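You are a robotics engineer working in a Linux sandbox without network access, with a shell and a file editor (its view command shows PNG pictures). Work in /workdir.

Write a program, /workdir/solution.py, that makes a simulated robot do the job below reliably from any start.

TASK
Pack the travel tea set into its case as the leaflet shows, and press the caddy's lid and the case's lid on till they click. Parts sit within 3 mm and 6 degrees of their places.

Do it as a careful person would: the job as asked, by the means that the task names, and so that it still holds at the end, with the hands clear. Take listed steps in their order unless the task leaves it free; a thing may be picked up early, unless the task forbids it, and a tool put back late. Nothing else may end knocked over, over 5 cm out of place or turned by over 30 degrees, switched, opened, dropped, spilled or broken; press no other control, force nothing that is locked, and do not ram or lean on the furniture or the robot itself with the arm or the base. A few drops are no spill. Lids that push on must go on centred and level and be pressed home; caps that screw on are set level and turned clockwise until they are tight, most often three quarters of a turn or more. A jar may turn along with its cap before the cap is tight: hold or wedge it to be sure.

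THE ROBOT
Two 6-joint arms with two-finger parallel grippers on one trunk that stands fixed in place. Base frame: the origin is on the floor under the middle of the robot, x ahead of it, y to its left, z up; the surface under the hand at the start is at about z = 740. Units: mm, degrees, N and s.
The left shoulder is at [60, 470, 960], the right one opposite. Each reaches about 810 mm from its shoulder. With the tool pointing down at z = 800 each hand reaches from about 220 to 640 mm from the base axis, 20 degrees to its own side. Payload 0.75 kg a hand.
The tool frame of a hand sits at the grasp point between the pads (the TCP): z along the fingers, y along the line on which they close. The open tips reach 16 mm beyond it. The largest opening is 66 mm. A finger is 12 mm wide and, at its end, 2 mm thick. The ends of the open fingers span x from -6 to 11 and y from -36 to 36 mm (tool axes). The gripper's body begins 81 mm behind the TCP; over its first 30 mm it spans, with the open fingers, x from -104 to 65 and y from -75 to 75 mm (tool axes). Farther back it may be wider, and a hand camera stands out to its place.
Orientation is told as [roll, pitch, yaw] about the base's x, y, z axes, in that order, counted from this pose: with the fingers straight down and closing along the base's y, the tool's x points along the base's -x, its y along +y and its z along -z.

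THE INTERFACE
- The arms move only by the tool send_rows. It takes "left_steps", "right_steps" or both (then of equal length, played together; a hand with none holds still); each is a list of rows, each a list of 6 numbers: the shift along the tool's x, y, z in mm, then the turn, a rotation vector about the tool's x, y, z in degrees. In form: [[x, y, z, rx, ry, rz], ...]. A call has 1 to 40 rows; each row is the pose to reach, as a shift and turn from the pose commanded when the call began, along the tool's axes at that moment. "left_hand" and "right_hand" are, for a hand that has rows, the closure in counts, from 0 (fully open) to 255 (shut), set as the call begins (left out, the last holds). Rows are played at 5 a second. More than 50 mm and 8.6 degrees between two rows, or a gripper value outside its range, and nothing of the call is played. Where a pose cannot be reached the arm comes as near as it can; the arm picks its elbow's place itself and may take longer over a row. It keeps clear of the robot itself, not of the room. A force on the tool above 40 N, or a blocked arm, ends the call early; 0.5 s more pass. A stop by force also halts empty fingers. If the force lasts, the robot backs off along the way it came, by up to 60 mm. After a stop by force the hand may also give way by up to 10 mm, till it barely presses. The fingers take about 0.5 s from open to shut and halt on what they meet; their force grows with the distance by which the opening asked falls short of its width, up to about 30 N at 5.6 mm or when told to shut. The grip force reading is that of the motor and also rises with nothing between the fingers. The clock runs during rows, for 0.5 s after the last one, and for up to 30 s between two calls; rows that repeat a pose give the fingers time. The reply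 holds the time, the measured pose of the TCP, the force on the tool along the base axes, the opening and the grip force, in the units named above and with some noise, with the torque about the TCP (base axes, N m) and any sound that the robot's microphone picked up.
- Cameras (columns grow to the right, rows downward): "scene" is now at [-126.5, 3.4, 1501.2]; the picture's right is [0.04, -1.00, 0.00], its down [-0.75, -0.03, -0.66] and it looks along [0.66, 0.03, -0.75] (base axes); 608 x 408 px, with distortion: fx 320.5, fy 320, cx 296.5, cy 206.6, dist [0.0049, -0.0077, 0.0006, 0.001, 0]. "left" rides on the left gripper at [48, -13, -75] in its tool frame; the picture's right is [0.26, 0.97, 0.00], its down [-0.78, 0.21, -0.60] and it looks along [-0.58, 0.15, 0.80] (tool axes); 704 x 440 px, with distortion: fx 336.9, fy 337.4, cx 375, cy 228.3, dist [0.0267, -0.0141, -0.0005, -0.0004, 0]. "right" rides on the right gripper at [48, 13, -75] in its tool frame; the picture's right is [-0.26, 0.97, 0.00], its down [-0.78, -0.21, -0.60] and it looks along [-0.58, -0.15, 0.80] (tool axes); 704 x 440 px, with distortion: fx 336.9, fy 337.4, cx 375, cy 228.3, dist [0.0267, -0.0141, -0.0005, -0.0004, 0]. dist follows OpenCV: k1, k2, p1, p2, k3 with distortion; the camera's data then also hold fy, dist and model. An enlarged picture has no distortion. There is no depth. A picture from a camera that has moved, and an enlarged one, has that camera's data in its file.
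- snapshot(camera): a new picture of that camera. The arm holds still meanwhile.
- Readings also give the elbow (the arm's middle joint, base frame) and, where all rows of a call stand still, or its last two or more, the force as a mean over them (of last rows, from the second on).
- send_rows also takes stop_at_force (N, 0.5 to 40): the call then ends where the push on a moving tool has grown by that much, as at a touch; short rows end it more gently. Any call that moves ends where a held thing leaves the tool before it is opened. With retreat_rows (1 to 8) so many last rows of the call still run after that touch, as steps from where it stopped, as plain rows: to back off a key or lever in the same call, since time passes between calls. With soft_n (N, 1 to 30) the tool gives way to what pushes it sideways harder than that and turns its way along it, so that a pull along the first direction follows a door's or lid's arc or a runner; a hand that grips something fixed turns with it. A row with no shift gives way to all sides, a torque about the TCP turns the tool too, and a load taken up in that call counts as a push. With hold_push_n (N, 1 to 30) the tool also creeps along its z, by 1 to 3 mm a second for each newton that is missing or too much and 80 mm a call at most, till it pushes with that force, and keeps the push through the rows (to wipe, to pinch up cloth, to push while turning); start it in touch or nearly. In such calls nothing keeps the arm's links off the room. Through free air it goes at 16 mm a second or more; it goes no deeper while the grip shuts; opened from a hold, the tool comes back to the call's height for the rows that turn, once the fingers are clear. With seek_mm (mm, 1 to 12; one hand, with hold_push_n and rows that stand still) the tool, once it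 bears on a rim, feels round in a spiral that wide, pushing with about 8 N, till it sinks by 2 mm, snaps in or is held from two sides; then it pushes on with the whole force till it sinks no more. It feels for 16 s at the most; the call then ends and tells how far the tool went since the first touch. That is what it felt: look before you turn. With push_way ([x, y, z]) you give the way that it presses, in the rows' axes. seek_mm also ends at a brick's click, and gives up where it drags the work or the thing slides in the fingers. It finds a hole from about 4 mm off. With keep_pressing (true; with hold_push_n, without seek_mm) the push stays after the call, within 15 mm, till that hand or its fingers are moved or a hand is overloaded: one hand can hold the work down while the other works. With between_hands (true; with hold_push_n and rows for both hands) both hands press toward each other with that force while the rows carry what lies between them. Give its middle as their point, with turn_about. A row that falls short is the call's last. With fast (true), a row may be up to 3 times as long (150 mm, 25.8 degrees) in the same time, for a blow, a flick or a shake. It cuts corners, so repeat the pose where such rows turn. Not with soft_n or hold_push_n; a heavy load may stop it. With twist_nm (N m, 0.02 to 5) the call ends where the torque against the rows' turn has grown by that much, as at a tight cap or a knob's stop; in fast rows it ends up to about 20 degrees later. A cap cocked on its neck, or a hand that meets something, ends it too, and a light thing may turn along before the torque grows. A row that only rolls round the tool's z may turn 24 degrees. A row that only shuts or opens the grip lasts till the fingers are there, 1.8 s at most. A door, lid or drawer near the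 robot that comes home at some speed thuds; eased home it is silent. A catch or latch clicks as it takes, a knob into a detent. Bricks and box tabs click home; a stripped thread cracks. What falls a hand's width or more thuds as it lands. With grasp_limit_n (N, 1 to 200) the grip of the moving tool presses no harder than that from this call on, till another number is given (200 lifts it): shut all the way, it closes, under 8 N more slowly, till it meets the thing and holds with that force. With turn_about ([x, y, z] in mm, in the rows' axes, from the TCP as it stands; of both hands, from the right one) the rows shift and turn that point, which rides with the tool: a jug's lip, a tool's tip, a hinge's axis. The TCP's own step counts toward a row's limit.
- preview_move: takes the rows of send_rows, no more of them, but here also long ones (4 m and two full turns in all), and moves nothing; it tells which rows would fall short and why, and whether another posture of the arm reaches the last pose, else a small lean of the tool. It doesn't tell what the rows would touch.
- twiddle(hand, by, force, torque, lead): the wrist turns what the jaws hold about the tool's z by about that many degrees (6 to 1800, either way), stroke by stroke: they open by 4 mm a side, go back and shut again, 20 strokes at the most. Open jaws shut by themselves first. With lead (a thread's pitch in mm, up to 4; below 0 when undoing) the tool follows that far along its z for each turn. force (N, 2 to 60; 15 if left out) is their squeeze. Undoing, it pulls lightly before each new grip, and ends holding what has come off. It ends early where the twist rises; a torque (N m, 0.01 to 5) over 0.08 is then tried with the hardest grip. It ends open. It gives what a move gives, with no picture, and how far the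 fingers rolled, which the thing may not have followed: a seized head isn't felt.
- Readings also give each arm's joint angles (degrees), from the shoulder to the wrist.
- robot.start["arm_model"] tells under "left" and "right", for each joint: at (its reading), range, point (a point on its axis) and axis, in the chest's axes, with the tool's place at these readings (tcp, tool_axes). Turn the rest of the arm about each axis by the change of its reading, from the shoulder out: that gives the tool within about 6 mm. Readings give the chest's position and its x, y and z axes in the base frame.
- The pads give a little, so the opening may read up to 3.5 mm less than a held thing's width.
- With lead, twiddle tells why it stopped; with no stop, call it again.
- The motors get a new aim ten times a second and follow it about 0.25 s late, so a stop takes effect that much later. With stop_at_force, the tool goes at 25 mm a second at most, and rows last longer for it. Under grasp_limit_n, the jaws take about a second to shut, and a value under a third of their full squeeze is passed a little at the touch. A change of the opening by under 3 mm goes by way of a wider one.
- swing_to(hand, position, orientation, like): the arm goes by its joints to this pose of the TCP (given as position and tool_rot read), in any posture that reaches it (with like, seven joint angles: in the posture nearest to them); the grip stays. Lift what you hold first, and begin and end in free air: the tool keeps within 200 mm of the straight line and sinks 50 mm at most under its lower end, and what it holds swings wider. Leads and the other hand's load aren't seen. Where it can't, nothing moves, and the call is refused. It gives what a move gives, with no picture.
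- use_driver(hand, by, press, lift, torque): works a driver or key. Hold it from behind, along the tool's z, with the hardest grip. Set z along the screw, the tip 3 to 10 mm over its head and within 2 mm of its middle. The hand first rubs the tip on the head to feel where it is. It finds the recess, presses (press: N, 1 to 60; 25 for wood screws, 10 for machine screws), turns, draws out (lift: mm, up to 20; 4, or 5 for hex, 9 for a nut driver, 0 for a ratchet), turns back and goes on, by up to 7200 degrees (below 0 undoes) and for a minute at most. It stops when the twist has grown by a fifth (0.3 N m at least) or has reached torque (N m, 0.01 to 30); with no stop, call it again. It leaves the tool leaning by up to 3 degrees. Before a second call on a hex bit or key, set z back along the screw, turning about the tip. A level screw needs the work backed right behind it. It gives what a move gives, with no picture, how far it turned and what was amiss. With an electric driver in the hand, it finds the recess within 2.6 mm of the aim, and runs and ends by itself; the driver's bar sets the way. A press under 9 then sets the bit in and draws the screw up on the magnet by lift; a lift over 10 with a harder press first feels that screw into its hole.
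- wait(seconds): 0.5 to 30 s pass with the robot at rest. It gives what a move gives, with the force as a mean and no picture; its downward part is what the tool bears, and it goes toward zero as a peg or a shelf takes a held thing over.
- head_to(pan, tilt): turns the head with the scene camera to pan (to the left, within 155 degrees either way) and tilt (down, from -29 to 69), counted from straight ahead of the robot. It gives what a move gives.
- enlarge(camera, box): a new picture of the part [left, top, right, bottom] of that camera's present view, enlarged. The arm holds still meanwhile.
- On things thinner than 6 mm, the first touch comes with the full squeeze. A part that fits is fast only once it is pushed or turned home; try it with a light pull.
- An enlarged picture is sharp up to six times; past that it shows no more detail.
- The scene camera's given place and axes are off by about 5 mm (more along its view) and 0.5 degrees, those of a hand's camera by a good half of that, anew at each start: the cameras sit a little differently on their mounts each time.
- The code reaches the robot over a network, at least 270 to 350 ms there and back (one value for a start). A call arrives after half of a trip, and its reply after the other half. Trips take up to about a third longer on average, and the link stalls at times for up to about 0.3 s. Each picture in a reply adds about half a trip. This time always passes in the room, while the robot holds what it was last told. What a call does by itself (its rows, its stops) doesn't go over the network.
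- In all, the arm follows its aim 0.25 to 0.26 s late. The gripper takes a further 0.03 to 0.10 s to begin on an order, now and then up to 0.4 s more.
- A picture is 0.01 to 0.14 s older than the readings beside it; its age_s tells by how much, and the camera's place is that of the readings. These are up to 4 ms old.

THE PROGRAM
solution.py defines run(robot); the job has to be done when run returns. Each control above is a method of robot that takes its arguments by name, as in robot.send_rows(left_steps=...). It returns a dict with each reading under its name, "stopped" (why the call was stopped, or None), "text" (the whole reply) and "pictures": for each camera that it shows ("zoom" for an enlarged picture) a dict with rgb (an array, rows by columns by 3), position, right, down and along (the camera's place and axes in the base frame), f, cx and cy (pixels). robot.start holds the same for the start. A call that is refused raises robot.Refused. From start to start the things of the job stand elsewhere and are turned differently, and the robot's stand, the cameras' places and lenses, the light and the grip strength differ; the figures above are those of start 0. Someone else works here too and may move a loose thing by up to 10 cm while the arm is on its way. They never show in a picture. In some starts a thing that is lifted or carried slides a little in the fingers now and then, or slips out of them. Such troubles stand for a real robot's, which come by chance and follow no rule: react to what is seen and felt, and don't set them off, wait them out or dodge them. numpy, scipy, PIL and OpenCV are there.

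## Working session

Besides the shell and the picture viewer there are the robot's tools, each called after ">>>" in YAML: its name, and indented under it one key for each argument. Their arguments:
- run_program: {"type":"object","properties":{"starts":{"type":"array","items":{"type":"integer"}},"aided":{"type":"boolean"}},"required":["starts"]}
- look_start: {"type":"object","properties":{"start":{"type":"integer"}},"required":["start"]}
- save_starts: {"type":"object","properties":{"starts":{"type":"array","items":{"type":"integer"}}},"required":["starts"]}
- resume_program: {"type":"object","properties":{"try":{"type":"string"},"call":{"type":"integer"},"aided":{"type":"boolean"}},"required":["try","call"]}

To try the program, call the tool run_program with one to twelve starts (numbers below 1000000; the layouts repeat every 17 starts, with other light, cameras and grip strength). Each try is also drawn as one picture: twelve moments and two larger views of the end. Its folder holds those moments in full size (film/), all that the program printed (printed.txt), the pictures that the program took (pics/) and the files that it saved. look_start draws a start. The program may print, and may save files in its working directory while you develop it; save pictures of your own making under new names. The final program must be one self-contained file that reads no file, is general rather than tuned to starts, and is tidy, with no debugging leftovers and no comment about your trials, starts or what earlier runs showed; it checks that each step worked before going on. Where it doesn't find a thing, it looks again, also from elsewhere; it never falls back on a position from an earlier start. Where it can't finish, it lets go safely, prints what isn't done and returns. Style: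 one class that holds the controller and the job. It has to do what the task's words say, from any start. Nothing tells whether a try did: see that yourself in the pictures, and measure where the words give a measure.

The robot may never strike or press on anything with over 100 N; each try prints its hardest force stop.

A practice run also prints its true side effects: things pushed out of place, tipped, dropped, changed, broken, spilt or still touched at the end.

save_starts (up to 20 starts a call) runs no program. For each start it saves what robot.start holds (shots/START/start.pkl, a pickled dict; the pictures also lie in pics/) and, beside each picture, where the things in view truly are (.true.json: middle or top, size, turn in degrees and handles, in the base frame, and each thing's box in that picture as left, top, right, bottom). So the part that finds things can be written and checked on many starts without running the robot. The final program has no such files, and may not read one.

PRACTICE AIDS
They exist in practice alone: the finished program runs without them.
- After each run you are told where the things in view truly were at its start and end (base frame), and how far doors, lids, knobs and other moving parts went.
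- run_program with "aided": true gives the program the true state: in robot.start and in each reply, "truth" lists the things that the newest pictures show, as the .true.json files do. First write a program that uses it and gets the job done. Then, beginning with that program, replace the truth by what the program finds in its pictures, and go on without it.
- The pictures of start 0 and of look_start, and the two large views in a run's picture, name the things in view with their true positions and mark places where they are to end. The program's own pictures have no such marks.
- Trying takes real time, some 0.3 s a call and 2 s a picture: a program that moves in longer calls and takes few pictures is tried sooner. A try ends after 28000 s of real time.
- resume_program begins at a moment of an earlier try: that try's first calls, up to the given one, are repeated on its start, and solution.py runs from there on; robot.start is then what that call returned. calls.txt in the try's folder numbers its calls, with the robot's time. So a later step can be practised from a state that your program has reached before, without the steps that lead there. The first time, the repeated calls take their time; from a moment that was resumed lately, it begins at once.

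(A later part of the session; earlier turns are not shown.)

>>> run_program:
  starts: [112,113,114,115,116,117,118,119,120,121,122,123]

```text
start 112: the program ran to its end; ended at 1088 s after 621 calls; force stops 0; side effects: none; picture: runs/042_start112/film.png
truly, at the start (base frame, mm): fitted travel case middle [556.0, 7.0, 759.0], turned 94.0 degrees; glass pitcher middle [403.0, -211.0, 767.0], turned 139.0 degrees; travel teapot middle [368.0, -336.0, 763.0], turned -76.0 degrees; china strainer middle [471.0, -478.0, 755.0], turned -151.0 degrees; travel teapot lid middle [381.0, -30.0, 754.0], turned 68.0 degrees; travel cup middle [523.0, 176.0, 755.0], turned -103.0 degrees; travel cup middle [317.0, 123.0, 755.0], turned -92.0 degrees; travel cup middle [394.0, 72.0, 755.0], turned 7.0 degrees; travel cup middle [411.0, 183.0, 755.0], turned 43.0 degrees; travel cup middle [467.0, 297.0, 755.0], turned -162.0 degrees; travel cup middle [447.0, 388.0, 755.0], turned 180.0 degrees; pocket caddy middle [341.0, -115.0, 769.0], turned 119.0 degrees; clay persimmon middle [338.0, 404.0, 755.0], turned 52.0 degrees; bamboo leaf scoop middle [634.0, 202.0, 748.0], turned -96.0 degrees; pocket caddy lid middle [587.0, 353.0, 748.0], turned -152.0 degrees; travel case lid middle [621.0, -335.0, 786.0], turned 7.0 degrees
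truly, at the end (base frame, mm): fitted travel case middle [362.0, 9.0, 759.0], turned 90.0 degrees; glass pitcher middle [342.0, -51.0, 775.0], turned 162.0 degrees; travel teapot middle [342.0, -52.0, 790.0], turned -44.0 degrees; china strainer middle [342.0, -51.0, 793.0], turned -101.0 degrees; travel teapot lid middle [342.0, -52.0, 816.0], turned 71.0 degrees; travel case lid middle [363.0, 9.0, 817.0], turned 90.0 degrees; red tea bar middle [405.0, 695.0, 752.0], turned -3.0 degrees; blue tea bar middle [482.0, 695.0, 752.0], turned 3.0 degrees
Setback: the pitcher is not where it was.
Setback: the pitcher is not where it was.
Packed the pitcher: 1.0 mm, 1 deg off
Packed the teapot: 0.5 mm, 1 deg off
Packed the strainer: 1.0 mm, 1 deg off
Packed the teapot lid: 1.3 mm, 0 deg off
Packed the cup: 1.2 mm, 0 deg off
Packed the cup: 1.5 mm, 0 deg off
Packed the cup: 0.9 mm, 0 deg off
Packed the cup: 0.7 mm, 1 deg off
Packed the cup: 0.6 mm, 0 deg off
Packed the cup: 0.7 mm, 0 deg off
Packed the caddy: 0.2 mm, 0 deg off
Packed the caddy lid: 0.6 mm, 0 deg off, clicked
Packed the scoop: 0.4 mm, 1 deg off
Packed the persimmon: 0.4 mm, 0 deg off
Packed the case lid: 0.2 mm, 0 deg off, clicked

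start 113: the program ran to its end; ended at 1074 s after 612 calls; force stops 0; side effects: none; picture: runs/042_start113/film.png
truly, at the start (base frame, mm): fitted travel case middle [492.0, 25.0, 759.0], turned -94.0 degrees; glass pitcher middle [295.0, -78.0, 767.0], turned -85.0 degrees; travel teapot middle [336.0, -315.0, 763.0], turned 28.0 degrees; china strainer middle [474.0, -285.0, 755.0], turned 133.0 degrees; travel teapot lid middle [359.0, -194.0, 754.0], turned -63.0 degrees; travel cup middle [562.0, 190.0, 755.0], turned 23.0 degrees; travel cup middle [500.0, 406.0, 755.0], turned 165.0 degrees; travel cup middle [432.0, 230.0, 755.0], turned 115.0 degrees; travel cup middle [281.0, 159.0, 755.0], turned 14.0 degrees; travel cup middle [316.0, 482.0, 755.0], turned 114.0 degrees; travel cup middle [545.0, 322.0, 755.0], turned -7.0 degrees; pocket caddy middle [339.0, 42.0, 769.0], turned 115.0 degrees; clay persimmon middle [336.0, 279.0, 755.0], turned 48.0 degrees; bamboo leaf scoop middle [352.0, 134.0, 748.0], turned -93.0 degrees; pocket caddy lid middle [377.0, 365.0, 748.0], turned 122.0 degrees; travel case lid middle [619.0, -228.0, 786.0], turned -87.0 degrees
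truly, at the end (base frame, mm): fitted travel case middle [372.0, 8.0, 759.0], turned -89.0 degrees; travel teapot middle [392.0, 69.0, 790.0], turned 78.0 degrees; china strainer middle [391.0, 69.0, 793.0], turned -170.0 degrees; travel case lid middle [372.0, 8.0, 817.0], turned -89.0 degrees; red tea bar middle [355.0, 745.0, 752.0], turned -3.0 degrees; blue tea bar middle [432.0, 745.0, 752.0], turned 3.0 degrees
Setback: the pitcher slipped out of the fingers.
Setback: stopped in row 1 (right hand): the held thing left the tool; the commanded pose is now the measured one.
Packed the pitcher: 0.8 mm, 1 deg off
Packed the teapot: 0.3 mm, 0 deg off
Packed the strainer: 1.6 mm, 1 deg off
Packed the teapot lid: 0.6 mm, 0 deg off
Packed the cup: 1.0 mm, 1 deg off
Packed the cup: 1.4 mm, 1 deg off
Packed the cup: 0.8 mm, 1 deg off
Packed the cup: 1.1 mm, 1 deg off
Packed the cup: 0.7 mm, 1 deg off
Packed the cup: 1.2 mm, 1 deg off
Packed the caddy: 0.8 mm, 1 deg off
Packed the caddy lid: 0.4 mm, 0 deg off, clicked
Packed the scoop: 0.8 mm, 1 deg off
Packed the persimmon: 1.3 mm, 0 deg off
Packed the case lid: 0.7 mm, 0 deg off, clicked

start 114: the program ran to its end; ended at 1057 s after 583 calls; force stops 0; side effects: none; picture: runs/042_start114/film.png
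truly, at the start (base frame, mm): fitted travel case middle [559.0, 38.0, 759.0], turned 90.0 degrees; glass pitcher middle [345.0, -234.0, 767.0], turned -56.0 degrees; travel teapot middle [404.0, -336.0, 763.0], turned 179.0 degrees; china strainer middle [445.0, -443.0, 755.0], turned -99.0 degrees; travel teapot lid middle [399.0, -99.0, 754.0], turned 43.0 degrees; travel cup middle [398.0, 231.0, 755.0], turned -62.0 degrees; travel cup middle [620.0, 428.0, 755.0], turned 86.0 degrees; travel cup middle [501.0, 292.0, 755.0], turned 111.0 degrees; travel cup middle [412.0, 143.0, 755.0], turned -168.0 degrees; travel cup middle [478.0, 426.0, 755.0], turned -63.0 degrees; travel cup middle [532.0, 202.0, 755.0], turned 92.0 degrees; pocket caddy middle [314.0, 290.0, 769.0], turned -67.0 degrees; clay persimmon middle [359.0, 400.0, 755.0], turned 158.0 degrees; bamboo leaf scoop middle [386.0, 65.0, 748.0], turned -8.0 degrees; pocket caddy lid middle [330.0, 131.0, 748.0], turned -22.0 degrees; travel case lid middle [631.0, -225.0, 786.0], turned -161.0 degrees
truly, at the end (base frame, mm): fitted travel case middle [364.0, 12.0, 759.0], turned 90.0 degrees; glass pitcher middle [344.0, -49.0, 775.0], turned -41.0 degrees; travel teapot middle [344.0, -49.0, 790.0], turned -152.0 degrees; china strainer middle [344.0, -49.0, 793.0], turned -54.0 degrees; travel case lid middle [365.0, 13.0, 817.0], turned -90.0 degrees; red tea bar middle [405.0, 695.0, 752.0], turned -3.0 degrees; blue tea bar middle [482.0, 695.0, 752.0], turned 3.0 degrees
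Packed the pitcher: 0.9 mm, 1 deg off
Packed the teapot: 0.8 mm, 0 deg off
Packed the strainer: 0.2 mm, 0 deg off
Packed the teapot lid: 0.6 mm, 0 deg off
Packed the cup: 0.9 mm, 0 deg off
Packed the cup: 0.1 mm, 0 deg off
Packed the cup: 0.7 mm, 0 deg off
Packed the cup: 0.7 mm, 0 deg off
Packed the cup: 0.3 mm, 0 deg off
Packed the cup: 0.5 mm, 0 deg off
Packed the caddy: 0.7 mm, 1 deg off
Packed the caddy lid: 0.7 mm, 0 deg off, clicked
Packed the scoop: 1.2 mm, 0 deg off
Packed the persimmon: 0.7 mm, 0 deg off
Packed the case lid: 0.3 mm, 0 deg off, clicked

start 115: the program ran to its end; ended at 1023 s after 586 calls; force stops 0; side effects: none; picture: runs/042_start115/film.png
truly, at the start (base frame, mm): fitted travel case middle [558.0, 63.0, 759.0], turned 100.0 degrees; glass pitcher middle [431.0, -369.0, 767.0], turned 78.0 degrees; travel teapot middle [331.0, -9.0, 763.0], turned -89.0 degrees; china strainer middle [334.0, -376.0, 755.0], turned 175.0 degrees; travel teapot lid middle [352.0, 110.0, 754.0], turned 49.0 degrees; travel cup middle [550.0, 244.0, 755.0], turned -103.0 degrees; travel cup middle [402.0, 429.0, 755.0], turned -2.0 degrees; travel cup middle [546.0, 575.0, 755.0], turned -61.0 degrees; travel cup middle [573.0, 354.0, 755.0], turned -122.0 degrees; travel cup middle [414.0, 299.0, 755.0], turned 166.0 degrees; travel cup middle [510.0, 476.0, 755.0], turned -76.0 degrees; pocket caddy middle [606.0, 441.0, 769.0], turned 161.0 degrees; clay persimmon middle [404.0, 193.0, 755.0], turned 176.0 degrees; bamboo leaf scoop middle [383.0, -110.0, 748.0], turned -81.0 degrees; pocket caddy lid middle [338.0, 256.0, 748.0], turned 1.0 degrees; travel case lid middle [619.0, -267.0, 786.0], turned -118.0 degrees
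truly, at the end (base frame, mm): fitted travel case middle [376.0, 7.0, 759.0], turned 94.0 degrees; travel case lid middle [376.0, 7.0, 816.0], turned -86.0 degrees
Packed the pitcher: 0.3 mm, 1 deg off
Setback: the teapot is not where it was.
Packed the teapot: 0.5 mm, 1 deg off
Packed the strainer: 0.5 mm, 0 deg off
Packed the teapot lid: 1.0 mm, 0 deg off
Packed the cup: 0.9 mm, 1 deg off
Packed the cup: 1.0 mm, 1 deg off
Packed the cup: 1.0 mm, 1 deg off
Packed the cup: 1.0 mm, 1 deg off
Packed the cup: 1.4 mm, 1 deg off
Packed the cup: 1.8 mm, 1 deg off
Packed the caddy: 0.3 mm, 0 deg off
Packed the caddy lid: 0.5 mm, 0 deg off, clicked
Packed the scoop: 1.4 mm, 1 deg off
Setback: the persimmon has slid in the fingers.
Packed the persimmon: 0.9 mm, 0 deg off
Packed the case lid: 0.3 mm, 0 deg off, clicked

start 116: the program ran to its end; ended at 1060 s after 595 calls; force stops 0; side effects: none; picture: runs/042_start116/film.png
truly, at the start (base frame, mm): fitted travel case middle [567.0, 12.0, 759.0], turned -167.0 degrees; glass pitcher middle [299.0, -49.0, 767.0], turned -104.0 degrees; travel teapot middle [336.0, -200.0, 763.0], turned -137.0 degrees; china strainer middle [376.0, -343.0, 755.0], turned -124.0 degrees; travel teapot lid middle [291.0, 66.0, 754.0], turned -107.0 degrees; travel cup middle [286.0, 317.0, 755.0], turned 13.0 degrees; travel cup middle [409.0, 172.0, 755.0], turned -73.0 degrees; travel cup middle [544.0, 348.0, 755.0], turned 57.0 degrees; travel cup middle [412.0, 346.0, 755.0], turned 125.0 degrees; travel cup middle [546.0, 450.0, 755.0], turned 110.0 degrees; travel cup middle [452.0, 526.0, 755.0], turned -86.0 degrees; pocket caddy middle [555.0, 163.0, 769.0], turned -25.0 degrees; clay persimmon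 middle [366.0, 493.0, 755.0], turned -69.0 degrees; bamboo leaf scoop middle [304.0, 229.0, 748.0], turned -32.0 degrees; pocket caddy lid middle [282.0, 439.0, 748.0], turned 70.0 degrees; travel case lid middle [558.0, -183.0, 786.0], turned -173.0 degrees
truly, at the end (base frame, mm): fitted travel case middle [369.0, 9.0, 759.0], turned -89.0 degrees; glass pitcher middle [388.0, 70.0, 775.0], turned -40.0 degrees; travel teapot middle [389.0, 71.0, 790.0], turned -77.0 degrees; china strainer middle [389.0, 71.0, 793.0], turned -65.0 degrees; travel case lid middle [369.0, 9.0, 817.0], turned -89.0 degrees
Setback: the cup is not where it was.
Packed the pitcher: 1.1 mm, 1 deg off
Packed the teapot: 0.9 mm, 0 deg off
Packed the strainer: 1.4 mm, 0 deg off
Packed the teapot lid: 0.7 mm, 1 deg off
Packed the cup: 1.4 mm, 1 deg off
Packed the cup: 1.5 mm, 0 deg off
Packed the cup: 0.6 mm, 0 deg off
Packed the cup: 0.7 mm, 0 deg off
Packed the cup: 0.3 mm, 1 deg off
Packed the cup: 0.7 mm, 0 deg off
Packed the caddy: 1.1 mm, 1 deg off
Packed the caddy lid: 0.9 mm, 1 deg off, clicked
Packed the scoop: 1.0 mm, 0 deg off
Packed the persimmon: 0.8 mm, 0 deg off
Packed the case lid: 0.0 mm, 0 deg off, clicked

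start 117: the program ran to its end; ended at 1111 s after 619 calls; force stops 0; side effects: none; picture: runs/042_start117/film.png
truly, at the start (base frame, mm): fitted travel case middle [552.0, -26.0, 759.0], turned -92.0 degrees; glass pitcher middle [327.0, -133.0, 767.0], turned 100.0 degrees; travel teapot middle [550.0, -461.0, 763.0], turned 166.0 degrees; china strainer middle [364.0, -322.0, 755.0], turned 4.0 degrees; travel teapot lid middle [373.0, -22.0, 754.0], turned 121.0 degrees; travel cup middle [392.0, 89.0, 755.0], turned -116.0 degrees; travel cup middle [608.0, 235.0, 755.0], turned -86.0 degrees; travel cup middle [525.0, 330.0, 755.0], turned -10.0 degrees; travel cup middle [500.0, 159.0, 755.0], turned -159.0 degrees; travel cup middle [330.0, 379.0, 755.0], turned 34.0 degrees; travel cup middle [429.0, 442.0, 755.0], turned 22.0 degrees; pocket caddy middle [442.0, 245.0, 769.0], turned 161.0 degrees; clay persimmon middle [310.0, 83.0, 755.0], turned 84.0 degrees; bamboo leaf scoop middle [308.0, 231.0, 748.0], turned -102.0 degrees; pocket caddy lid middle [533.0, 236.0, 748.0], turned -171.0 degrees; travel case lid middle [564.0, -285.0, 786.0], turned 9.0 degrees
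truly, at the end (base frame, mm): fitted travel case middle [368.0, 38.0, 759.0], turned -90.0 degrees; travel case lid middle [368.0, 39.0, 817.0], turned 90.0 degrees; red tea bar middle [405.0, 695.0, 752.0], turned -3.0 degrees; blue tea bar middle [482.0, 695.0, 752.0], turned 3.0 degrees
Packed the pitcher: 1.1 mm, 0 deg off
Packed the teapot: 0.5 mm, 1 deg off
Packed the strainer: 1.4 mm, 0 deg off
Packed the teapot lid: 2.1 mm, 0 deg off
Packed the cup: 0.6 mm, 0 deg off
Packed the cup: 1.2 mm, 0 deg off
Packed the cup: 0.9 mm, 1 deg off
Setback: the cup slipped out of the fingers.
Packed the cup: 0.6 mm, 0 deg off
Packed the cup: 0.5 mm, 0 deg off
Packed the cup: 0.7 mm, 0 deg off
Packed the caddy: 1.5 mm, 1 deg off
Packed the caddy lid: 0.8 mm, 1 deg off, clicked
Packed the scoop: 0.9 mm, 1 deg off
Packed the persimmon: 0.4 mm, 1 deg off
Packed the case lid: 0.4 mm, 0 deg off, clicked

start 118: the program ran to its end; ended at 1101 s after 629 calls; force stops 0; side effects: none; picture: runs/042_start118/film.png
truly, at the start (base frame, mm): fitted travel case middle [553.0, 14.0, 759.0], turned -100.0 degrees; glass pitcher middle [367.0, -435.0, 767.0], turned 17.0 degrees; travel teapot middle [342.0, -233.0, 763.0], turned -62.0 degrees; china strainer middle [554.0, -174.0, 755.0], turned 74.0 degrees; travel teapot lid middle [319.0, -101.0, 754.0], turned -179.0 degrees; travel cup middle [324.0, 278.0, 755.0], turned 13.0 degrees; travel cup middle [602.0, 212.0, 755.0], turned 22.0 degrees; travel cup middle [367.0, 166.0, 755.0], turned 122.0 degrees; travel cup middle [406.0, -113.0, 755.0], turned 112.0 degrees; travel cup middle [402.0, 379.0, 755.0], turned -144.0 degrees; travel cup middle [509.0, 294.0, 755.0], turned -71.0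 degrees; pocket caddy middle [523.0, 206.0, 769.0], turned -89.0 degrees; clay persimmon middle [590.0, 415.0, 755.0], turned -88.0 degrees; bamboo leaf scoop middle [380.0, 27.0, 748.0], turned 34.0 degrees; pocket caddy lid middle [514.0, 378.0, 748.0], turned -41.0 degrees; travel case lid middle [541.0, -383.0, 786.0], turned -178.0 degrees
truly, at the end (base frame, mm): fitted travel case middle [363.0, 13.0, 759.0], turned -90.0 degrees; travel case lid middle [363.0, 13.0, 817.0], turned -90.0 degrees; red tea bar middle [405.0, 695.0, 752.0], turned -3.0 degrees; blue tea bar middle [482.0, 695.0, 752.0], turned 3.0 degrees
Packed the pitcher: 1.1 mm, 0 deg off
Packed the teapot: 0.3 mm, 0 deg off
Packed the strainer: 2.8 mm, 0 deg off
Packed the teapot lid: 1.7 mm, 1 deg off
Packed the cup: 1.3 mm, 0 deg off
Packed the cup: 0.9 mm, 0 deg off
Setback: the cup is not where it was.
Packed the cup: 0.7 mm, 1 deg off
Packed the cup: 1.1 mm, 1 deg off
Packed the cup: 0.8 mm, 1 deg off
Packed the cup: 0.4 mm, 1 deg off
Packed the caddy: 1.1 mm, 1 deg off
Packed the caddy lid: 0.8 mm, 1 deg off, clicked
Packed the scoop: 0.2 mm, 1 deg off
Packed the persimmon: 0.7 mm, 0 deg off
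Packed the case lid: 0.9 mm, 0 deg off, clicked

start 119: the program ran to its end; ended at 1087 s after 593 calls; force stops 0; side effects: none; picture: runs/042_start119/film.png
truly, at the start (base frame, mm): fitted travel case middle [525.0, -20.0, 759.0], turned -90.0 degrees; glass pitcher middle [369.0, -205.0, 767.0], turned -94.0 degrees; travel teapot middle [378.0, -345.0, 763.0], turned -100.0 degrees; china strainer middle [418.0, -506.0, 755.0], turned -179.0 degrees; travel teapot lid middle [352.0, -73.0, 754.0], turned -162.0 degrees; travel cup middle [652.0, 153.0, 755.0], turned 75.0 degrees; travel cup middle [426.0, 393.0, 755.0], turned -159.0 degrees; travel cup middle [525.0, 281.0, 755.0], turned -41.0 degrees; travel cup middle [372.0, 109.0, 755.0], turned -96.0 degrees; travel cup middle [316.0, 384.0, 755.0], turned -176.0 degrees; travel cup middle [522.0, 387.0, 755.0], turned 65.0 degrees; pocket caddy middle [323.0, 227.0, 769.0], turned -166.0 degrees; clay persimmon middle [375.0, 42.0, 755.0], turned 166.0 degrees; bamboo leaf scoop middle [296.0, -252.0, 748.0], turned -100.0 degrees; pocket caddy lid middle [441.0, 250.0, 748.0], turned -180.0 degrees; travel case lid middle [582.0, -300.0, 786.0], turned 158.0 degrees
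truly, at the end (base frame, mm): fitted travel case middle [361.0, 10.0, 759.0], turned -90.0 degrees; bamboo leaf scoop middle [319.0, 65.0, 779.0], turned -89.0 degrees; travel case lid middle [361.0, 10.0, 816.0], turned -90.0 degrees; red tea bar middle [405.0, 695.0, 752.0], turned -3.0 degrees; blue tea bar middle [482.0, 695.0, 752.0], turned 3.0 degrees
Packed the pitcher: 0.6 mm, 1 deg off
Packed the teapot: 1.0 mm, 0 deg off
Packed the strainer: 1.4 mm, 0 deg off
Packed the teapot lid: 1.1 mm, 0 deg off
Setback: the cup is not where it was.
Packed the cup: 1.4 mm, 1 deg off
Packed the cup: 1.4 mm, 0 deg off
Packed the cup: 1.0 mm, 0 deg off
Packed the cup: 0.7 mm, 0 deg off
Packed the cup: 1.4 mm, 0 deg off
Packed the cup: 0.3 mm, 1 deg off
Packed the caddy: 0.3 mm, 1 deg off
Packed the caddy lid: 0.6 mm, 0 deg off, clicked
Packed the scoop: 0.3 mm, 0 deg off
Packed the persimmon: 1.3 mm, 1 deg off
Packed the case lid: 0.5 mm, 0 deg off, clicked

start 120: the program ran to its end; ended at 996 s after 553 calls; force stops 0; side effects: none; picture: runs/042_start120/film.png
truly, at the start (base frame, mm): fitted travel case middle [564.0, 94.0, 759.0], turned 97.0 degrees; glass pitcher middle [362.0, -51.0, 767.0], turned -109.0 degrees; travel teapot middle [377.0, -201.0, 763.0], turned -103.0 degrees; china strainer middle [350.0, -326.0, 755.0], turned 16.0 degrees; travel teapot lid middle [396.0, 48.0, 754.0], turned 180.0 degrees; travel cup middle [482.0, 263.0, 755.0], turned -90.0 degrees; travel cup middle [570.0, 329.0, 755.0], turned -120.0 degrees; travel cup middle [619.0, 483.0, 755.0], turned 176.0 degrees; travel cup middle [437.0, 522.0, 755.0], turned -106.0 degrees; travel cup middle [475.0, 392.0, 755.0], turned 26.0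 degrees; travel cup middle [532.0, 522.0, 755.0], turned -86.0 degrees; pocket caddy middle [398.0, 285.0, 769.0], turned -114.0 degrees; clay persimmon middle [328.0, 487.0, 755.0], turned -78.0 degrees; bamboo leaf scoop middle [377.0, 170.0, 748.0], turned -35.0 degrees; pocket caddy lid middle [325.0, 276.0, 748.0], turned 90.0 degrees; travel case lid middle [582.0, -197.0, 786.0], turned 45.0 degrees
truly, at the end (base frame, mm): fitted travel case middle [365.0, 14.0, 759.0], turned 91.0 degrees; travel case lid middle [365.0, 14.0, 816.0], turned 90.0 degrees
Packed the pitcher: 1.1 mm, 1 deg off
Packed the teapot: 1.0 mm, 0 deg off
Packed the strainer: 1.0 mm, 0 deg off
Packed the teapot lid: 0.8 mm, 0 deg off
Packed the cup: 0.6 mm, 0 deg off
Packed the cup: 0.6 mm, 1 deg off
Packed the cup: 0.8 mm, 0 deg off
Packed the cup: 0.4 mm, 0 deg off
Packed the cup: 0.6 mm, 0 deg off
Setback: the cup is not where it was.
Packed the cup: 0.4 mm, 0 deg off
Packed the caddy: 0.1 mm, 1 deg off
Packed the caddy lid: 0.7 mm, 1 deg off, clicked
Packed the scoop: 0.6 mm, 0 deg off
Packed the persimmon: 0.8 mm, 1 deg off
Packed the case lid: 0.3 mm, 0 deg off, clicked

start 121: the program ran to its end; ended at 1166 s after 657 calls; force stops 0; side effects: none; picture: runs/042_start121/film.png
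truly, at the start (base frame, mm): fitted travel case middle [517.0, 24.0, 759.0], turned -85.0 degrees; glass pitcher middle [390.0, -161.0, 767.0], turned -84.0 degrees; travel teapot middle [404.0, -280.0, 763.0], turned -93.0 degrees; china strainer middle [398.0, -447.0, 755.0], turned 151.0 degrees; travel teapot lid middle [333.0, 2.0, 754.0], turned -83.0 degrees; travel cup middle [384.0, 502.0, 755.0], turned -138.0 degrees; travel cup middle [389.0, 391.0, 755.0], turned -86.0 degrees; travel cup middle [308.0, 402.0, 755.0], turned 15.0 degrees; travel cup middle [647.0, -55.0, 755.0], turned -1.0 degrees; travel cup middle [544.0, 272.0, 755.0], turned 62.0 degrees; travel cup middle [633.0, 291.0, 755.0], turned -125.0 degrees; pocket caddy middle [323.0, 199.0, 769.0], turned -166.0 degrees; clay persimmon middle [485.0, 475.0, 755.0], turned -173.0 degrees; bamboo leaf scoop middle [320.0, -96.0, 748.0], turned -89.0 degrees; pocket caddy lid middle [403.0, 266.0, 748.0], turned 23.0 degrees; travel case lid middle [589.0, -232.0, 786.0], turned 31.0 degrees
truly, at the end (base frame, mm): fitted travel case middle [370.0, 6.0, 759.0], turned -90.0 degrees; bamboo leaf scoop middle [329.0, 62.0, 779.0], turned -90.0 degrees; travel case lid middle [370.0, 6.0, 816.0], turned 90.0 degrees; red tea bar middle [405.0, 745.0, 752.0], turned -3.0 degrees
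Packed the pitcher: 1.8 mm, 1 deg off
Packed the teapot: 0.9 mm, 0 deg off
Packed the strainer: 0.2 mm, 0 deg off
Packed the teapot lid: 0.7 mm, 0 deg off
Packed the cup: 0.4 mm, 0 deg off
Packed the cup: 1.4 mm, 0 deg off
Setback: the cup is not where it was.
Packed the cup: 0.8 mm, 2 deg off
Packed the cup: 1.7 mm, 0 deg off
Packed the cup: 0.7 mm, 0 deg off
Setback: the cup does not sit right.
Packed the cup: 1.9 mm, 1 deg off
Packed the caddy: 1.3 mm, 1 deg off
Packed the caddy lid: 0.6 mm, 0 deg off, clicked
Packed the scoop: 0.6 mm, 1 deg off
Packed the persimmon: 0.6 mm, 1 deg off
Packed the case lid: 0.8 mm, 0 deg off, clicked

start 122: the program ran to its end; ended at 975 s after 532 calls; force stops 0; side effects: none; picture: runs/042_start122/film.png
truly, at the start (base frame, mm): fitted travel case middle [531.0, -22.0, 759.0], turned -91.0 degrees; glass pitcher middle [494.0, -202.0, 767.0], turned 108.0 degrees; travel teapot middle [397.0, -309.0, 763.0], turned -10.0 degrees; china strainer middle [529.0, -476.0, 755.0], turned -154.0 degrees; travel teapot lid middle [369.0, -106.0, 754.0], turned 60.0 degrees; travel cup middle [490.0, 289.0, 755.0], turned -83.0 degrees; travel cup middle [587.0, 396.0, 755.0], turned -10.0 degrees; travel cup middle [495.0, 186.0, 755.0], turned -158.0 degrees; travel cup middle [362.0, 194.0, 755.0], turned -158.0 degrees; travel cup middle [498.0, 473.0, 755.0], turned -157.0 degrees; travel cup middle [493.0, 392.0, 755.0], turned 95.0 degrees; pocket caddy middle [615.0, 287.0, 769.0], turned 88.0 degrees; clay persimmon middle [598.0, 193.0, 755.0], turned -99.0 degrees; bamboo leaf scoop middle [386.0, 313.0, 748.0], turned -50.0 degrees; pocket caddy lid middle [393.0, 85.0, 748.0], turned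 103.0 degrees; travel case lid middle [649.0, -278.0, 786.0], turned -95.0 degrees
truly, at the end (base frame, mm): fitted travel case middle [364.0, 18.0, 759.0], turned -89.0 degrees; glass pitcher middle [383.0, 79.0, 775.0], turned -175.0 degrees; travel teapot middle [382.0, 80.0, 790.0], turned 52.0 degrees; china strainer middle [382.0, 80.0, 793.0], turned -68.0 degrees; travel case lid middle [364.0, 18.0, 816.0], turned -89.0 degrees; red tea bar middle [405.0, 695.0, 752.0], turned -3.0 degrees; blue tea bar middle [482.0, 695.0, 752.0], turned 3.0 degrees
Packed the pitcher: 0.8 mm, 1 deg off
Packed the teapot: 1.1 mm, 0 deg off
Packed the strainer: 1.3 mm, 0 deg off
Packed the teapot lid: 0.9 mm, 0 deg off
Packed the cup: 0.8 mm, 1 deg off
Packed the cup: 1.5 mm, 1 deg off
Packed the cup: 0.5 mm, 1 deg off
Packed the cup: 1.8 mm, 1 deg off
Packed the cup: 1.0 mm, 0 deg off
Packed the cup: 0.9 mm, 1 deg off
Packed the caddy: 1.5 mm, 1 deg off
Packed the caddy lid: 0.3 mm, 0 deg off, clicked
Packed the scoop: 0.8 mm, 0 deg off
Packed the persimmon: 0.8 mm, 1 deg off
Packed the case lid: 0.5 mm, 0 deg off, clicked

start 123: the program ran to its end; ended at 1153 s after 615 calls; force stops 0; side effects: none; picture: runs/042_start123/film.png
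truly, at the start (base frame, mm): fitted travel case middle [511.0, 57.0, 759.0], turned -93.0 degrees; glass pitcher middle [365.0, -103.0, 767.0], turned 14.0 degrees; travel teapot middle [492.0, -362.0, 763.0], turned 55.0 degrees; china strainer middle [341.0, -394.0, 755.0], turned -95.0 degrees; travel teapot lid middle [315.0, 4.0, 754.0], turned 75.0 degrees; travel cup middle [645.0, 35.0, 755.0], turned -42.0 degrees; travel cup middle [576.0, 419.0, 755.0], turned 155.0 degrees; travel cup middle [417.0, 280.0, 755.0], turned 116.0 degrees; travel cup middle [326.0, 334.0, 755.0], turned 161.0 degrees; travel cup middle [528.0, 322.0, 755.0], turned -28.0 degrees; travel cup middle [419.0, 429.0, 755.0], turned 13.0 degrees; pocket caddy middle [502.0, 238.0, 769.0], turned -165.0 degrees; clay persimmon middle [330.0, 413.0, 755.0], turned 98.0 degrees; bamboo leaf scoop middle [324.0, 116.0, 748.0], turned 123.0 degrees; pocket caddy lid middle [525.0, 519.0, 748.0], turned 65.0 degrees; travel case lid middle [574.0, -189.0, 786.0], turned 176.0 degrees
truly, at the end (base frame, mm): fitted travel case middle [361.0, 10.0, 759.0], turned -90.0 degrees; travel teapot middle [381.0, 71.0, 790.0], turned 143.0 degrees; china strainer middle [381.0, 70.0, 793.0], turned -22.0 degrees; travel teapot lid middle [382.0, 71.0, 816.0], turned 75.0 degrees; travel case lid middle [361.0, 10.0, 816.0], turned -90.0 degrees
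Setback: the scoop is not where it was.
Packed the pitcher: 0.4 mm, 0 deg off
Packed the teapot: 0.8 mm, 0 deg off
Packed the strainer: 1.0 mm, 0 deg off
Packed the teapot lid: 0.6 mm, 0 deg off
Packed the cup: 1.1 mm, 0 deg off
Packed the cup: 0.6 mm, 0 deg off
Packed the cup: 0.7 mm, 0 deg off
Packed the cup: 0.2 mm, 1 deg off
Packed the cup: 0.9 mm, 0 deg off
Packed the cup: 1.4 mm, 0 deg off
Packed the caddy: 1.2 mm, 1 deg off
Packed the caddy lid: 0.6 mm, 1 deg off, clicked
Packed the scoop: 1.0 mm, 1 deg off
Packed the persimmon: 0.2 mm, 0 deg off
Packed the case lid: 0.4 mm, 0 deg off, clicked
```

```bash
cd /workdir && cmp solution.py bak10/solution_final.py && echo same && wc solution.py && ls runs | tail -15 && ls runs/042_start118 && cat runs/042_start118/printed.txt | tail -40
```

```text
same
 1730 10993 90474 solution.py
041_start253
041_start254
041_start255
042_start112
042_start113
042_start114
042_start115
042_start116
042_start117
042_start118
042_start119
042_start120
042_start121
042_start122
042_start123
calls.txt
film
film.png
pics
printed.txt
solution.py
Packed the pitcher: 1.1 mm, 0 deg off
Packed the teapot: 0.3 mm, 0 deg off
Packed the strainer: 2.8 mm, 0 deg off
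Packed the teapot lid: 1.7 mm, 1 deg off
Packed the cup: 1.3 mm, 0 deg off
Packed the cup: 0.9 mm, 0 deg off
Setback: the cup is not where it was.
Packed the cup: 0.7 mm, 1 deg off
Packed the cup: 1.1 mm, 1 deg off
Packed the cup: 0.8 mm, 1 deg off
Packed the cup: 0.4 mm, 1 deg off
Packed the caddy: 1.1 mm, 1 deg off
Packed the caddy lid: 0.8 mm, 1 deg off, clicked
Packed the scoop: 0.2 mm, 1 deg off
Packed the persimmon: 0.7 mm, 0 deg off
Packed the case lid: 0.9 mm, 0 deg off, clicked
```

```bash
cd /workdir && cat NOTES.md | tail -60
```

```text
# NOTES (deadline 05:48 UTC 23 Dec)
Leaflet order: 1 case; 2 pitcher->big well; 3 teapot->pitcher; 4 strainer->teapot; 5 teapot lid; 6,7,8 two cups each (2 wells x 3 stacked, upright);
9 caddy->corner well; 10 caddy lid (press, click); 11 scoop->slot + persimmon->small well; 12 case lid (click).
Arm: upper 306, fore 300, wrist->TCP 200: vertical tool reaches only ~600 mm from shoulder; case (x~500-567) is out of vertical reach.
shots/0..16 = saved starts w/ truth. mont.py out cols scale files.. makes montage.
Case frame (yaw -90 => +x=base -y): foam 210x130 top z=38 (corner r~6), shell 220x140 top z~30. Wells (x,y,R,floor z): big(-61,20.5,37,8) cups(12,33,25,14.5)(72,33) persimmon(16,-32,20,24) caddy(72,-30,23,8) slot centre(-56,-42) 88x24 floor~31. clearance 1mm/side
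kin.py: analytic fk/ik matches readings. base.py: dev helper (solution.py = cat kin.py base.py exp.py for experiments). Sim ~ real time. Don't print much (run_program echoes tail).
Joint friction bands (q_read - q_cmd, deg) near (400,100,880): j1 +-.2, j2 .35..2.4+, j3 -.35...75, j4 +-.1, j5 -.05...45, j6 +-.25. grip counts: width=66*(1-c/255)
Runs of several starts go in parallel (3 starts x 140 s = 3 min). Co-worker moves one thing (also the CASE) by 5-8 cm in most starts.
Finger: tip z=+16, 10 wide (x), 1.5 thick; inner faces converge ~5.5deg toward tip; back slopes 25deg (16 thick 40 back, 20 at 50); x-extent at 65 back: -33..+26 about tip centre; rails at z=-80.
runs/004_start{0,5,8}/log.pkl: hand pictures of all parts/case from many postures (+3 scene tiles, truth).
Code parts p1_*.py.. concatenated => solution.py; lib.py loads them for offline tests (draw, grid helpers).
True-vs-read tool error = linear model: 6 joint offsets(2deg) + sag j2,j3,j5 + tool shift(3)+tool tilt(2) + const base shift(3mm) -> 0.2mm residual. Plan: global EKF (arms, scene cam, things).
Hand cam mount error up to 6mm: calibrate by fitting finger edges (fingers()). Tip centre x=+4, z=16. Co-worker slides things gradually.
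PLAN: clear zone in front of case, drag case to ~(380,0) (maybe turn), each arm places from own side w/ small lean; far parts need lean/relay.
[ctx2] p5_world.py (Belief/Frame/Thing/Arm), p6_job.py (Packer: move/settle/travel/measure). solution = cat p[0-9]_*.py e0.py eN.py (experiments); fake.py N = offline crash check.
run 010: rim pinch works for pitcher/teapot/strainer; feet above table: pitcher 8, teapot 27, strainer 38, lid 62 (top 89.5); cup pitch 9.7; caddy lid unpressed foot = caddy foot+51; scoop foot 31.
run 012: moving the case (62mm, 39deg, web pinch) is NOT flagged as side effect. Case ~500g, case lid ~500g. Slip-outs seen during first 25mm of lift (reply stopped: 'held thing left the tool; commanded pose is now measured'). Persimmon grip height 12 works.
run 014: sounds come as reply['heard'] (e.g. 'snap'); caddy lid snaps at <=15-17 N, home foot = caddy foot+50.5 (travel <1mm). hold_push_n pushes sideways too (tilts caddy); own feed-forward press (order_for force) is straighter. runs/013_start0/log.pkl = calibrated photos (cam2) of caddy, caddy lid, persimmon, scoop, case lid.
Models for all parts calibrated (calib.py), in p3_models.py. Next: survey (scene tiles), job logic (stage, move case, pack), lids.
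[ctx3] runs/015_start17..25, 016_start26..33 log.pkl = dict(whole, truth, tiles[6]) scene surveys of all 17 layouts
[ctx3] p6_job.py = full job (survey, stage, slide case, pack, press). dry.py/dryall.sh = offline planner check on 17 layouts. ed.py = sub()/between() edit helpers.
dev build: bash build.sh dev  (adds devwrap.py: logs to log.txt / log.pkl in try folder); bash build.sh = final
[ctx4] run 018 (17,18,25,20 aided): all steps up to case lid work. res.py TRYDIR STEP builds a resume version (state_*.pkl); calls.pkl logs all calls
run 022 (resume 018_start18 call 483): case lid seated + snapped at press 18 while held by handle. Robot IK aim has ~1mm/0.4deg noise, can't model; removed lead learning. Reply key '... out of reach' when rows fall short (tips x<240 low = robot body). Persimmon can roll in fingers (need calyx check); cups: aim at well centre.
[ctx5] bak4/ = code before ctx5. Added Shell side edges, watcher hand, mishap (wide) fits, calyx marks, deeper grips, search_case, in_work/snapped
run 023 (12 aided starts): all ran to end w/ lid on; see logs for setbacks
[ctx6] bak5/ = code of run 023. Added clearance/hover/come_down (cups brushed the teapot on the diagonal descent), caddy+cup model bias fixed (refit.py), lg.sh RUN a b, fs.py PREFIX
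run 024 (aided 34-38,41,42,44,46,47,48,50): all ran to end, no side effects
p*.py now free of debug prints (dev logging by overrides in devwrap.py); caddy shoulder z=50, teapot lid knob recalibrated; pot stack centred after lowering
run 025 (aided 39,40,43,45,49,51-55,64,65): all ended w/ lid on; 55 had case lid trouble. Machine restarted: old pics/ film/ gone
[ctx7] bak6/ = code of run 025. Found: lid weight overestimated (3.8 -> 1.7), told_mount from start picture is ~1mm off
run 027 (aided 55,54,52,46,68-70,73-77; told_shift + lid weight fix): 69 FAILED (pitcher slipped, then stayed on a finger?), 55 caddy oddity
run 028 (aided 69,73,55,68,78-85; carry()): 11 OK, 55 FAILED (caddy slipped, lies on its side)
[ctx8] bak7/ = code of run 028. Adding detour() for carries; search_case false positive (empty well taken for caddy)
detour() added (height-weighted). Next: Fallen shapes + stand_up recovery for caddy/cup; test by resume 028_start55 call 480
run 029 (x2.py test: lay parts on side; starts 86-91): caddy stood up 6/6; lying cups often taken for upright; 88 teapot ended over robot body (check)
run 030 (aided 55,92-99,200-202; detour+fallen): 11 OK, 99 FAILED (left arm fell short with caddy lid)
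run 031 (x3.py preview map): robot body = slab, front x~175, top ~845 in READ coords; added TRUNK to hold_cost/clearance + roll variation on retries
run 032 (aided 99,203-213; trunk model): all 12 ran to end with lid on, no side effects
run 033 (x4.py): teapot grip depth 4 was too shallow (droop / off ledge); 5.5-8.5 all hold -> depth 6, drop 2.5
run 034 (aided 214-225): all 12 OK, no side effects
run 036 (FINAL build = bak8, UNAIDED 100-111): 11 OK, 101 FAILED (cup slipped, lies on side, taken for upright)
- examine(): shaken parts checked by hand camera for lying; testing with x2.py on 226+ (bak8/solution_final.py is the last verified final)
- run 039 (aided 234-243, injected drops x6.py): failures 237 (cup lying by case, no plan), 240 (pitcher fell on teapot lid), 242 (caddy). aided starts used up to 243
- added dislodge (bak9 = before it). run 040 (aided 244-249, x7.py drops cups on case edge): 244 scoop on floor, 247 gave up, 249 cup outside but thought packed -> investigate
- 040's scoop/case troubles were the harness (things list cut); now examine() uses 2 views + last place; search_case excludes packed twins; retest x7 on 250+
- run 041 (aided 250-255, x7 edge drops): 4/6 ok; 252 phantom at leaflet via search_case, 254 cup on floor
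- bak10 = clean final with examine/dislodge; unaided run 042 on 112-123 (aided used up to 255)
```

View /workdir/runs/042_start118/film.png

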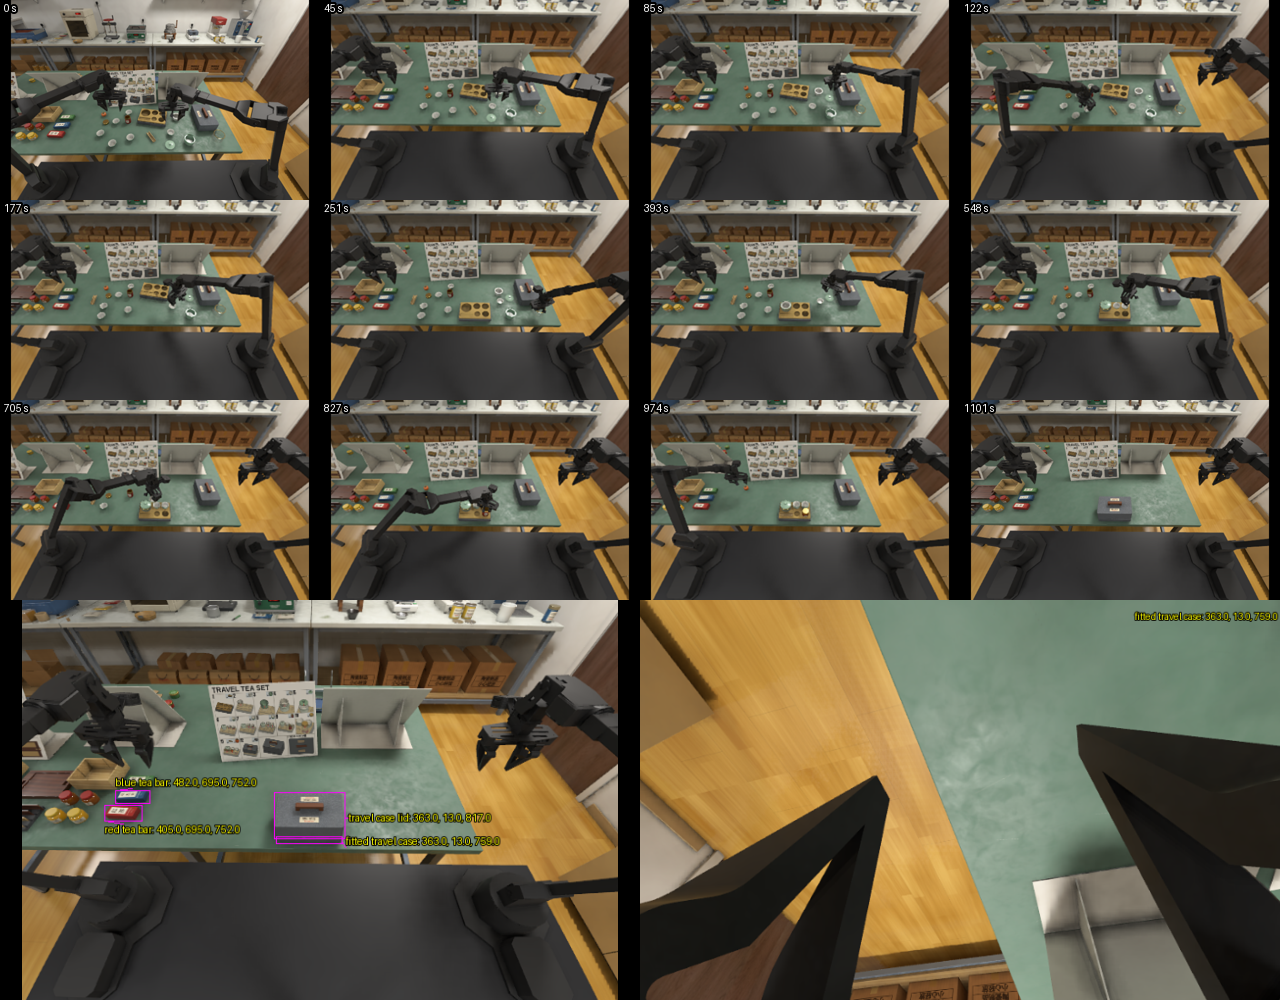

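View /workdir/runs/042_start113/film.png

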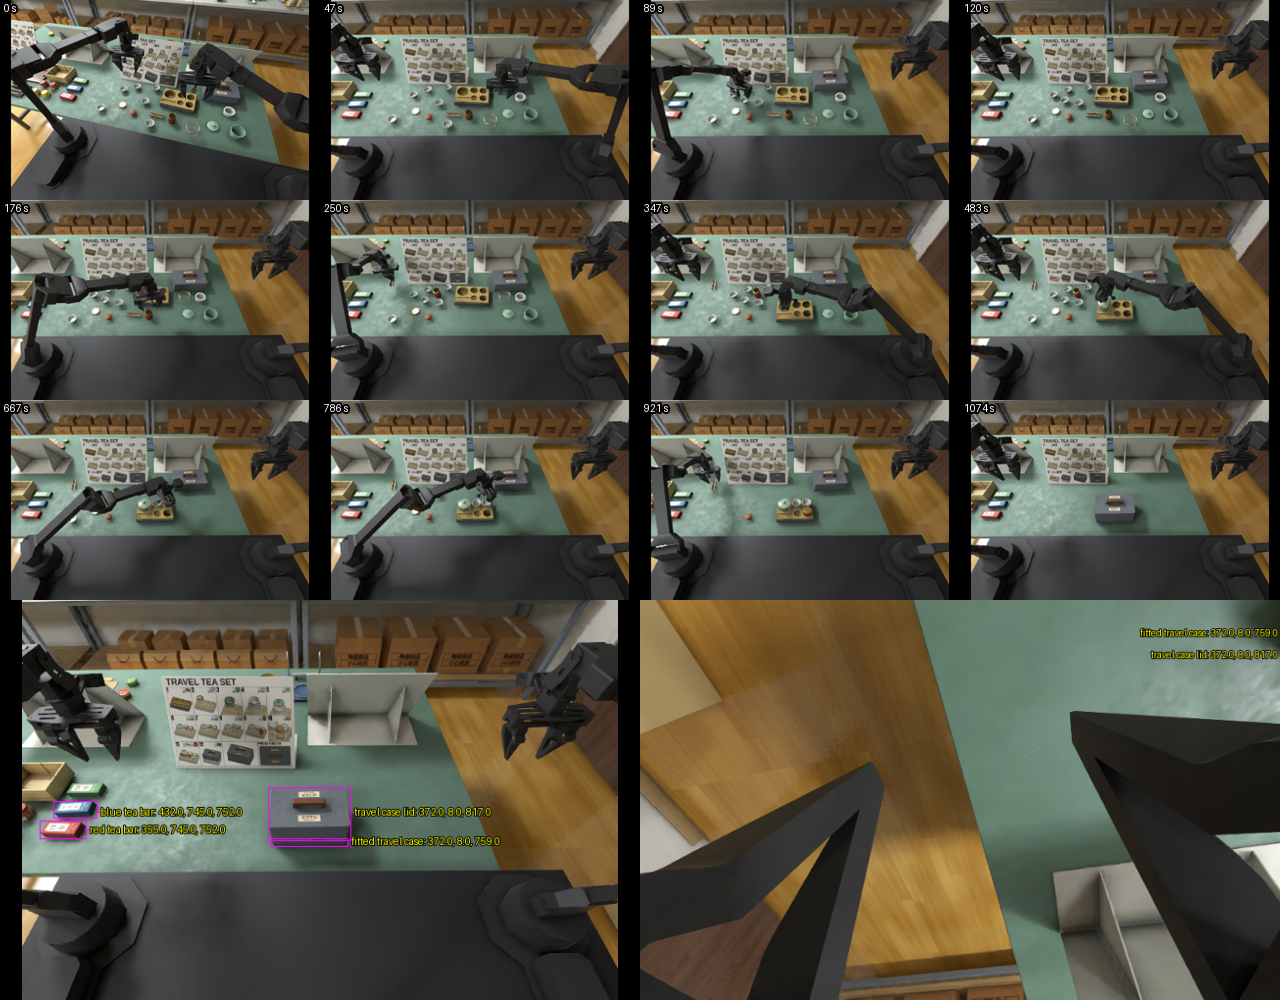

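```bash
cd /workdir && for s in 112 113 114 115 116 117 118 119 120 121 122 123; do cmp solution.py runs/042_start$s/solution.py && echo "== $s same"; grep -v '^Packed' runs/042_start$s/printed.txt; grep -c '^Packed' runs/042_start$s/printed.txt; grep clicked runs/042_start$s/printed.txt; done; grep -n -i -E 'open\(|pickle|truth|import ' solution.py
```

```text
== 112 same
Setback: the pitcher is not where it was.
Setback: the pitcher is not where it was.
15
Packed the caddy lid: 0.6 mm, 0 deg off, clicked
Packed the case lid: 0.2 mm, 0 deg off, clicked
== 113 same
Setback: the pitcher slipped out of the fingers.
Setback: stopped in row 1 (right hand): the held thing left the tool; the commanded pose is now the measured one.
15
Packed the caddy lid: 0.4 mm, 0 deg off, clicked
Packed the case lid: 0.7 mm, 0 deg off, clicked
== 114 same
15
Packed the caddy lid: 0.7 mm, 0 deg off, clicked
Packed the case lid: 0.3 mm, 0 deg off, clicked
== 115 same
Setback: the teapot is not where it was.
Setback: the persimmon has slid in the fingers.
15
Packed the caddy lid: 0.5 mm, 0 deg off, clicked
Packed the case lid: 0.3 mm, 0 deg off, clicked
== 116 same
Setback: the cup is not where it was.
15
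Packed the caddy lid: 0.9 mm, 1 deg off, clicked
Packed the case lid: 0.0 mm, 0 deg off, clicked
== 117 same
Setback: the cup slipped out of the fingers.
15
Packed the caddy lid: 0.8 mm, 1 deg off, clicked
Packed the case lid: 0.4 mm, 0 deg off, clicked
== 118 same
Setback: the cup is not where it was.
15
Packed the caddy lid: 0.8 mm, 1 deg off, clicked
Packed the case lid: 0.9 mm, 0 deg off, clicked
== 119 same
Setback: the cup is not where it was.
15
Packed the caddy lid: 0.6 mm, 0 deg off, clicked
Packed the case lid: 0.5 mm, 0 deg off, clicked
== 120 same
Setback: the cup is not where it was.
15
Packed the caddy lid: 0.7 mm, 1 deg off, clicked
Packed the case lid: 0.3 mm, 0 deg off, clicked
== 121 same
Setback: the cup is not where it was.
Setback: the cup does not sit right.
15
Packed the caddy lid: 0.6 mm, 0 deg off, clicked
Packed the case lid: 0.8 mm, 0 deg off, clicked
== 122 same
15
Packed the caddy lid: 0.3 mm, 0 deg off, clicked
Packed the case lid: 0.5 mm, 0 deg off, clicked
== 123 same
Setback: the scoop is not where it was.
15
Packed the caddy lid: 0.6 mm, 1 deg off, clicked
Packed the case lid: 0.4 mm, 0 deg off, clicked
6:from collections import Counter, namedtuple
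7:from contextlib import suppress
8:from itertools import islice, permutations, product, takewhile
10:import cv2
11:import numpy as np
12:from scipy.linalg import block_diag
13:from scipy.ndimage import maximum_filter1d
14:from scipy.signal import correlate
15:from scipy.spatial import KDTree
16:from scipy.spatial.transform import Rotation
```

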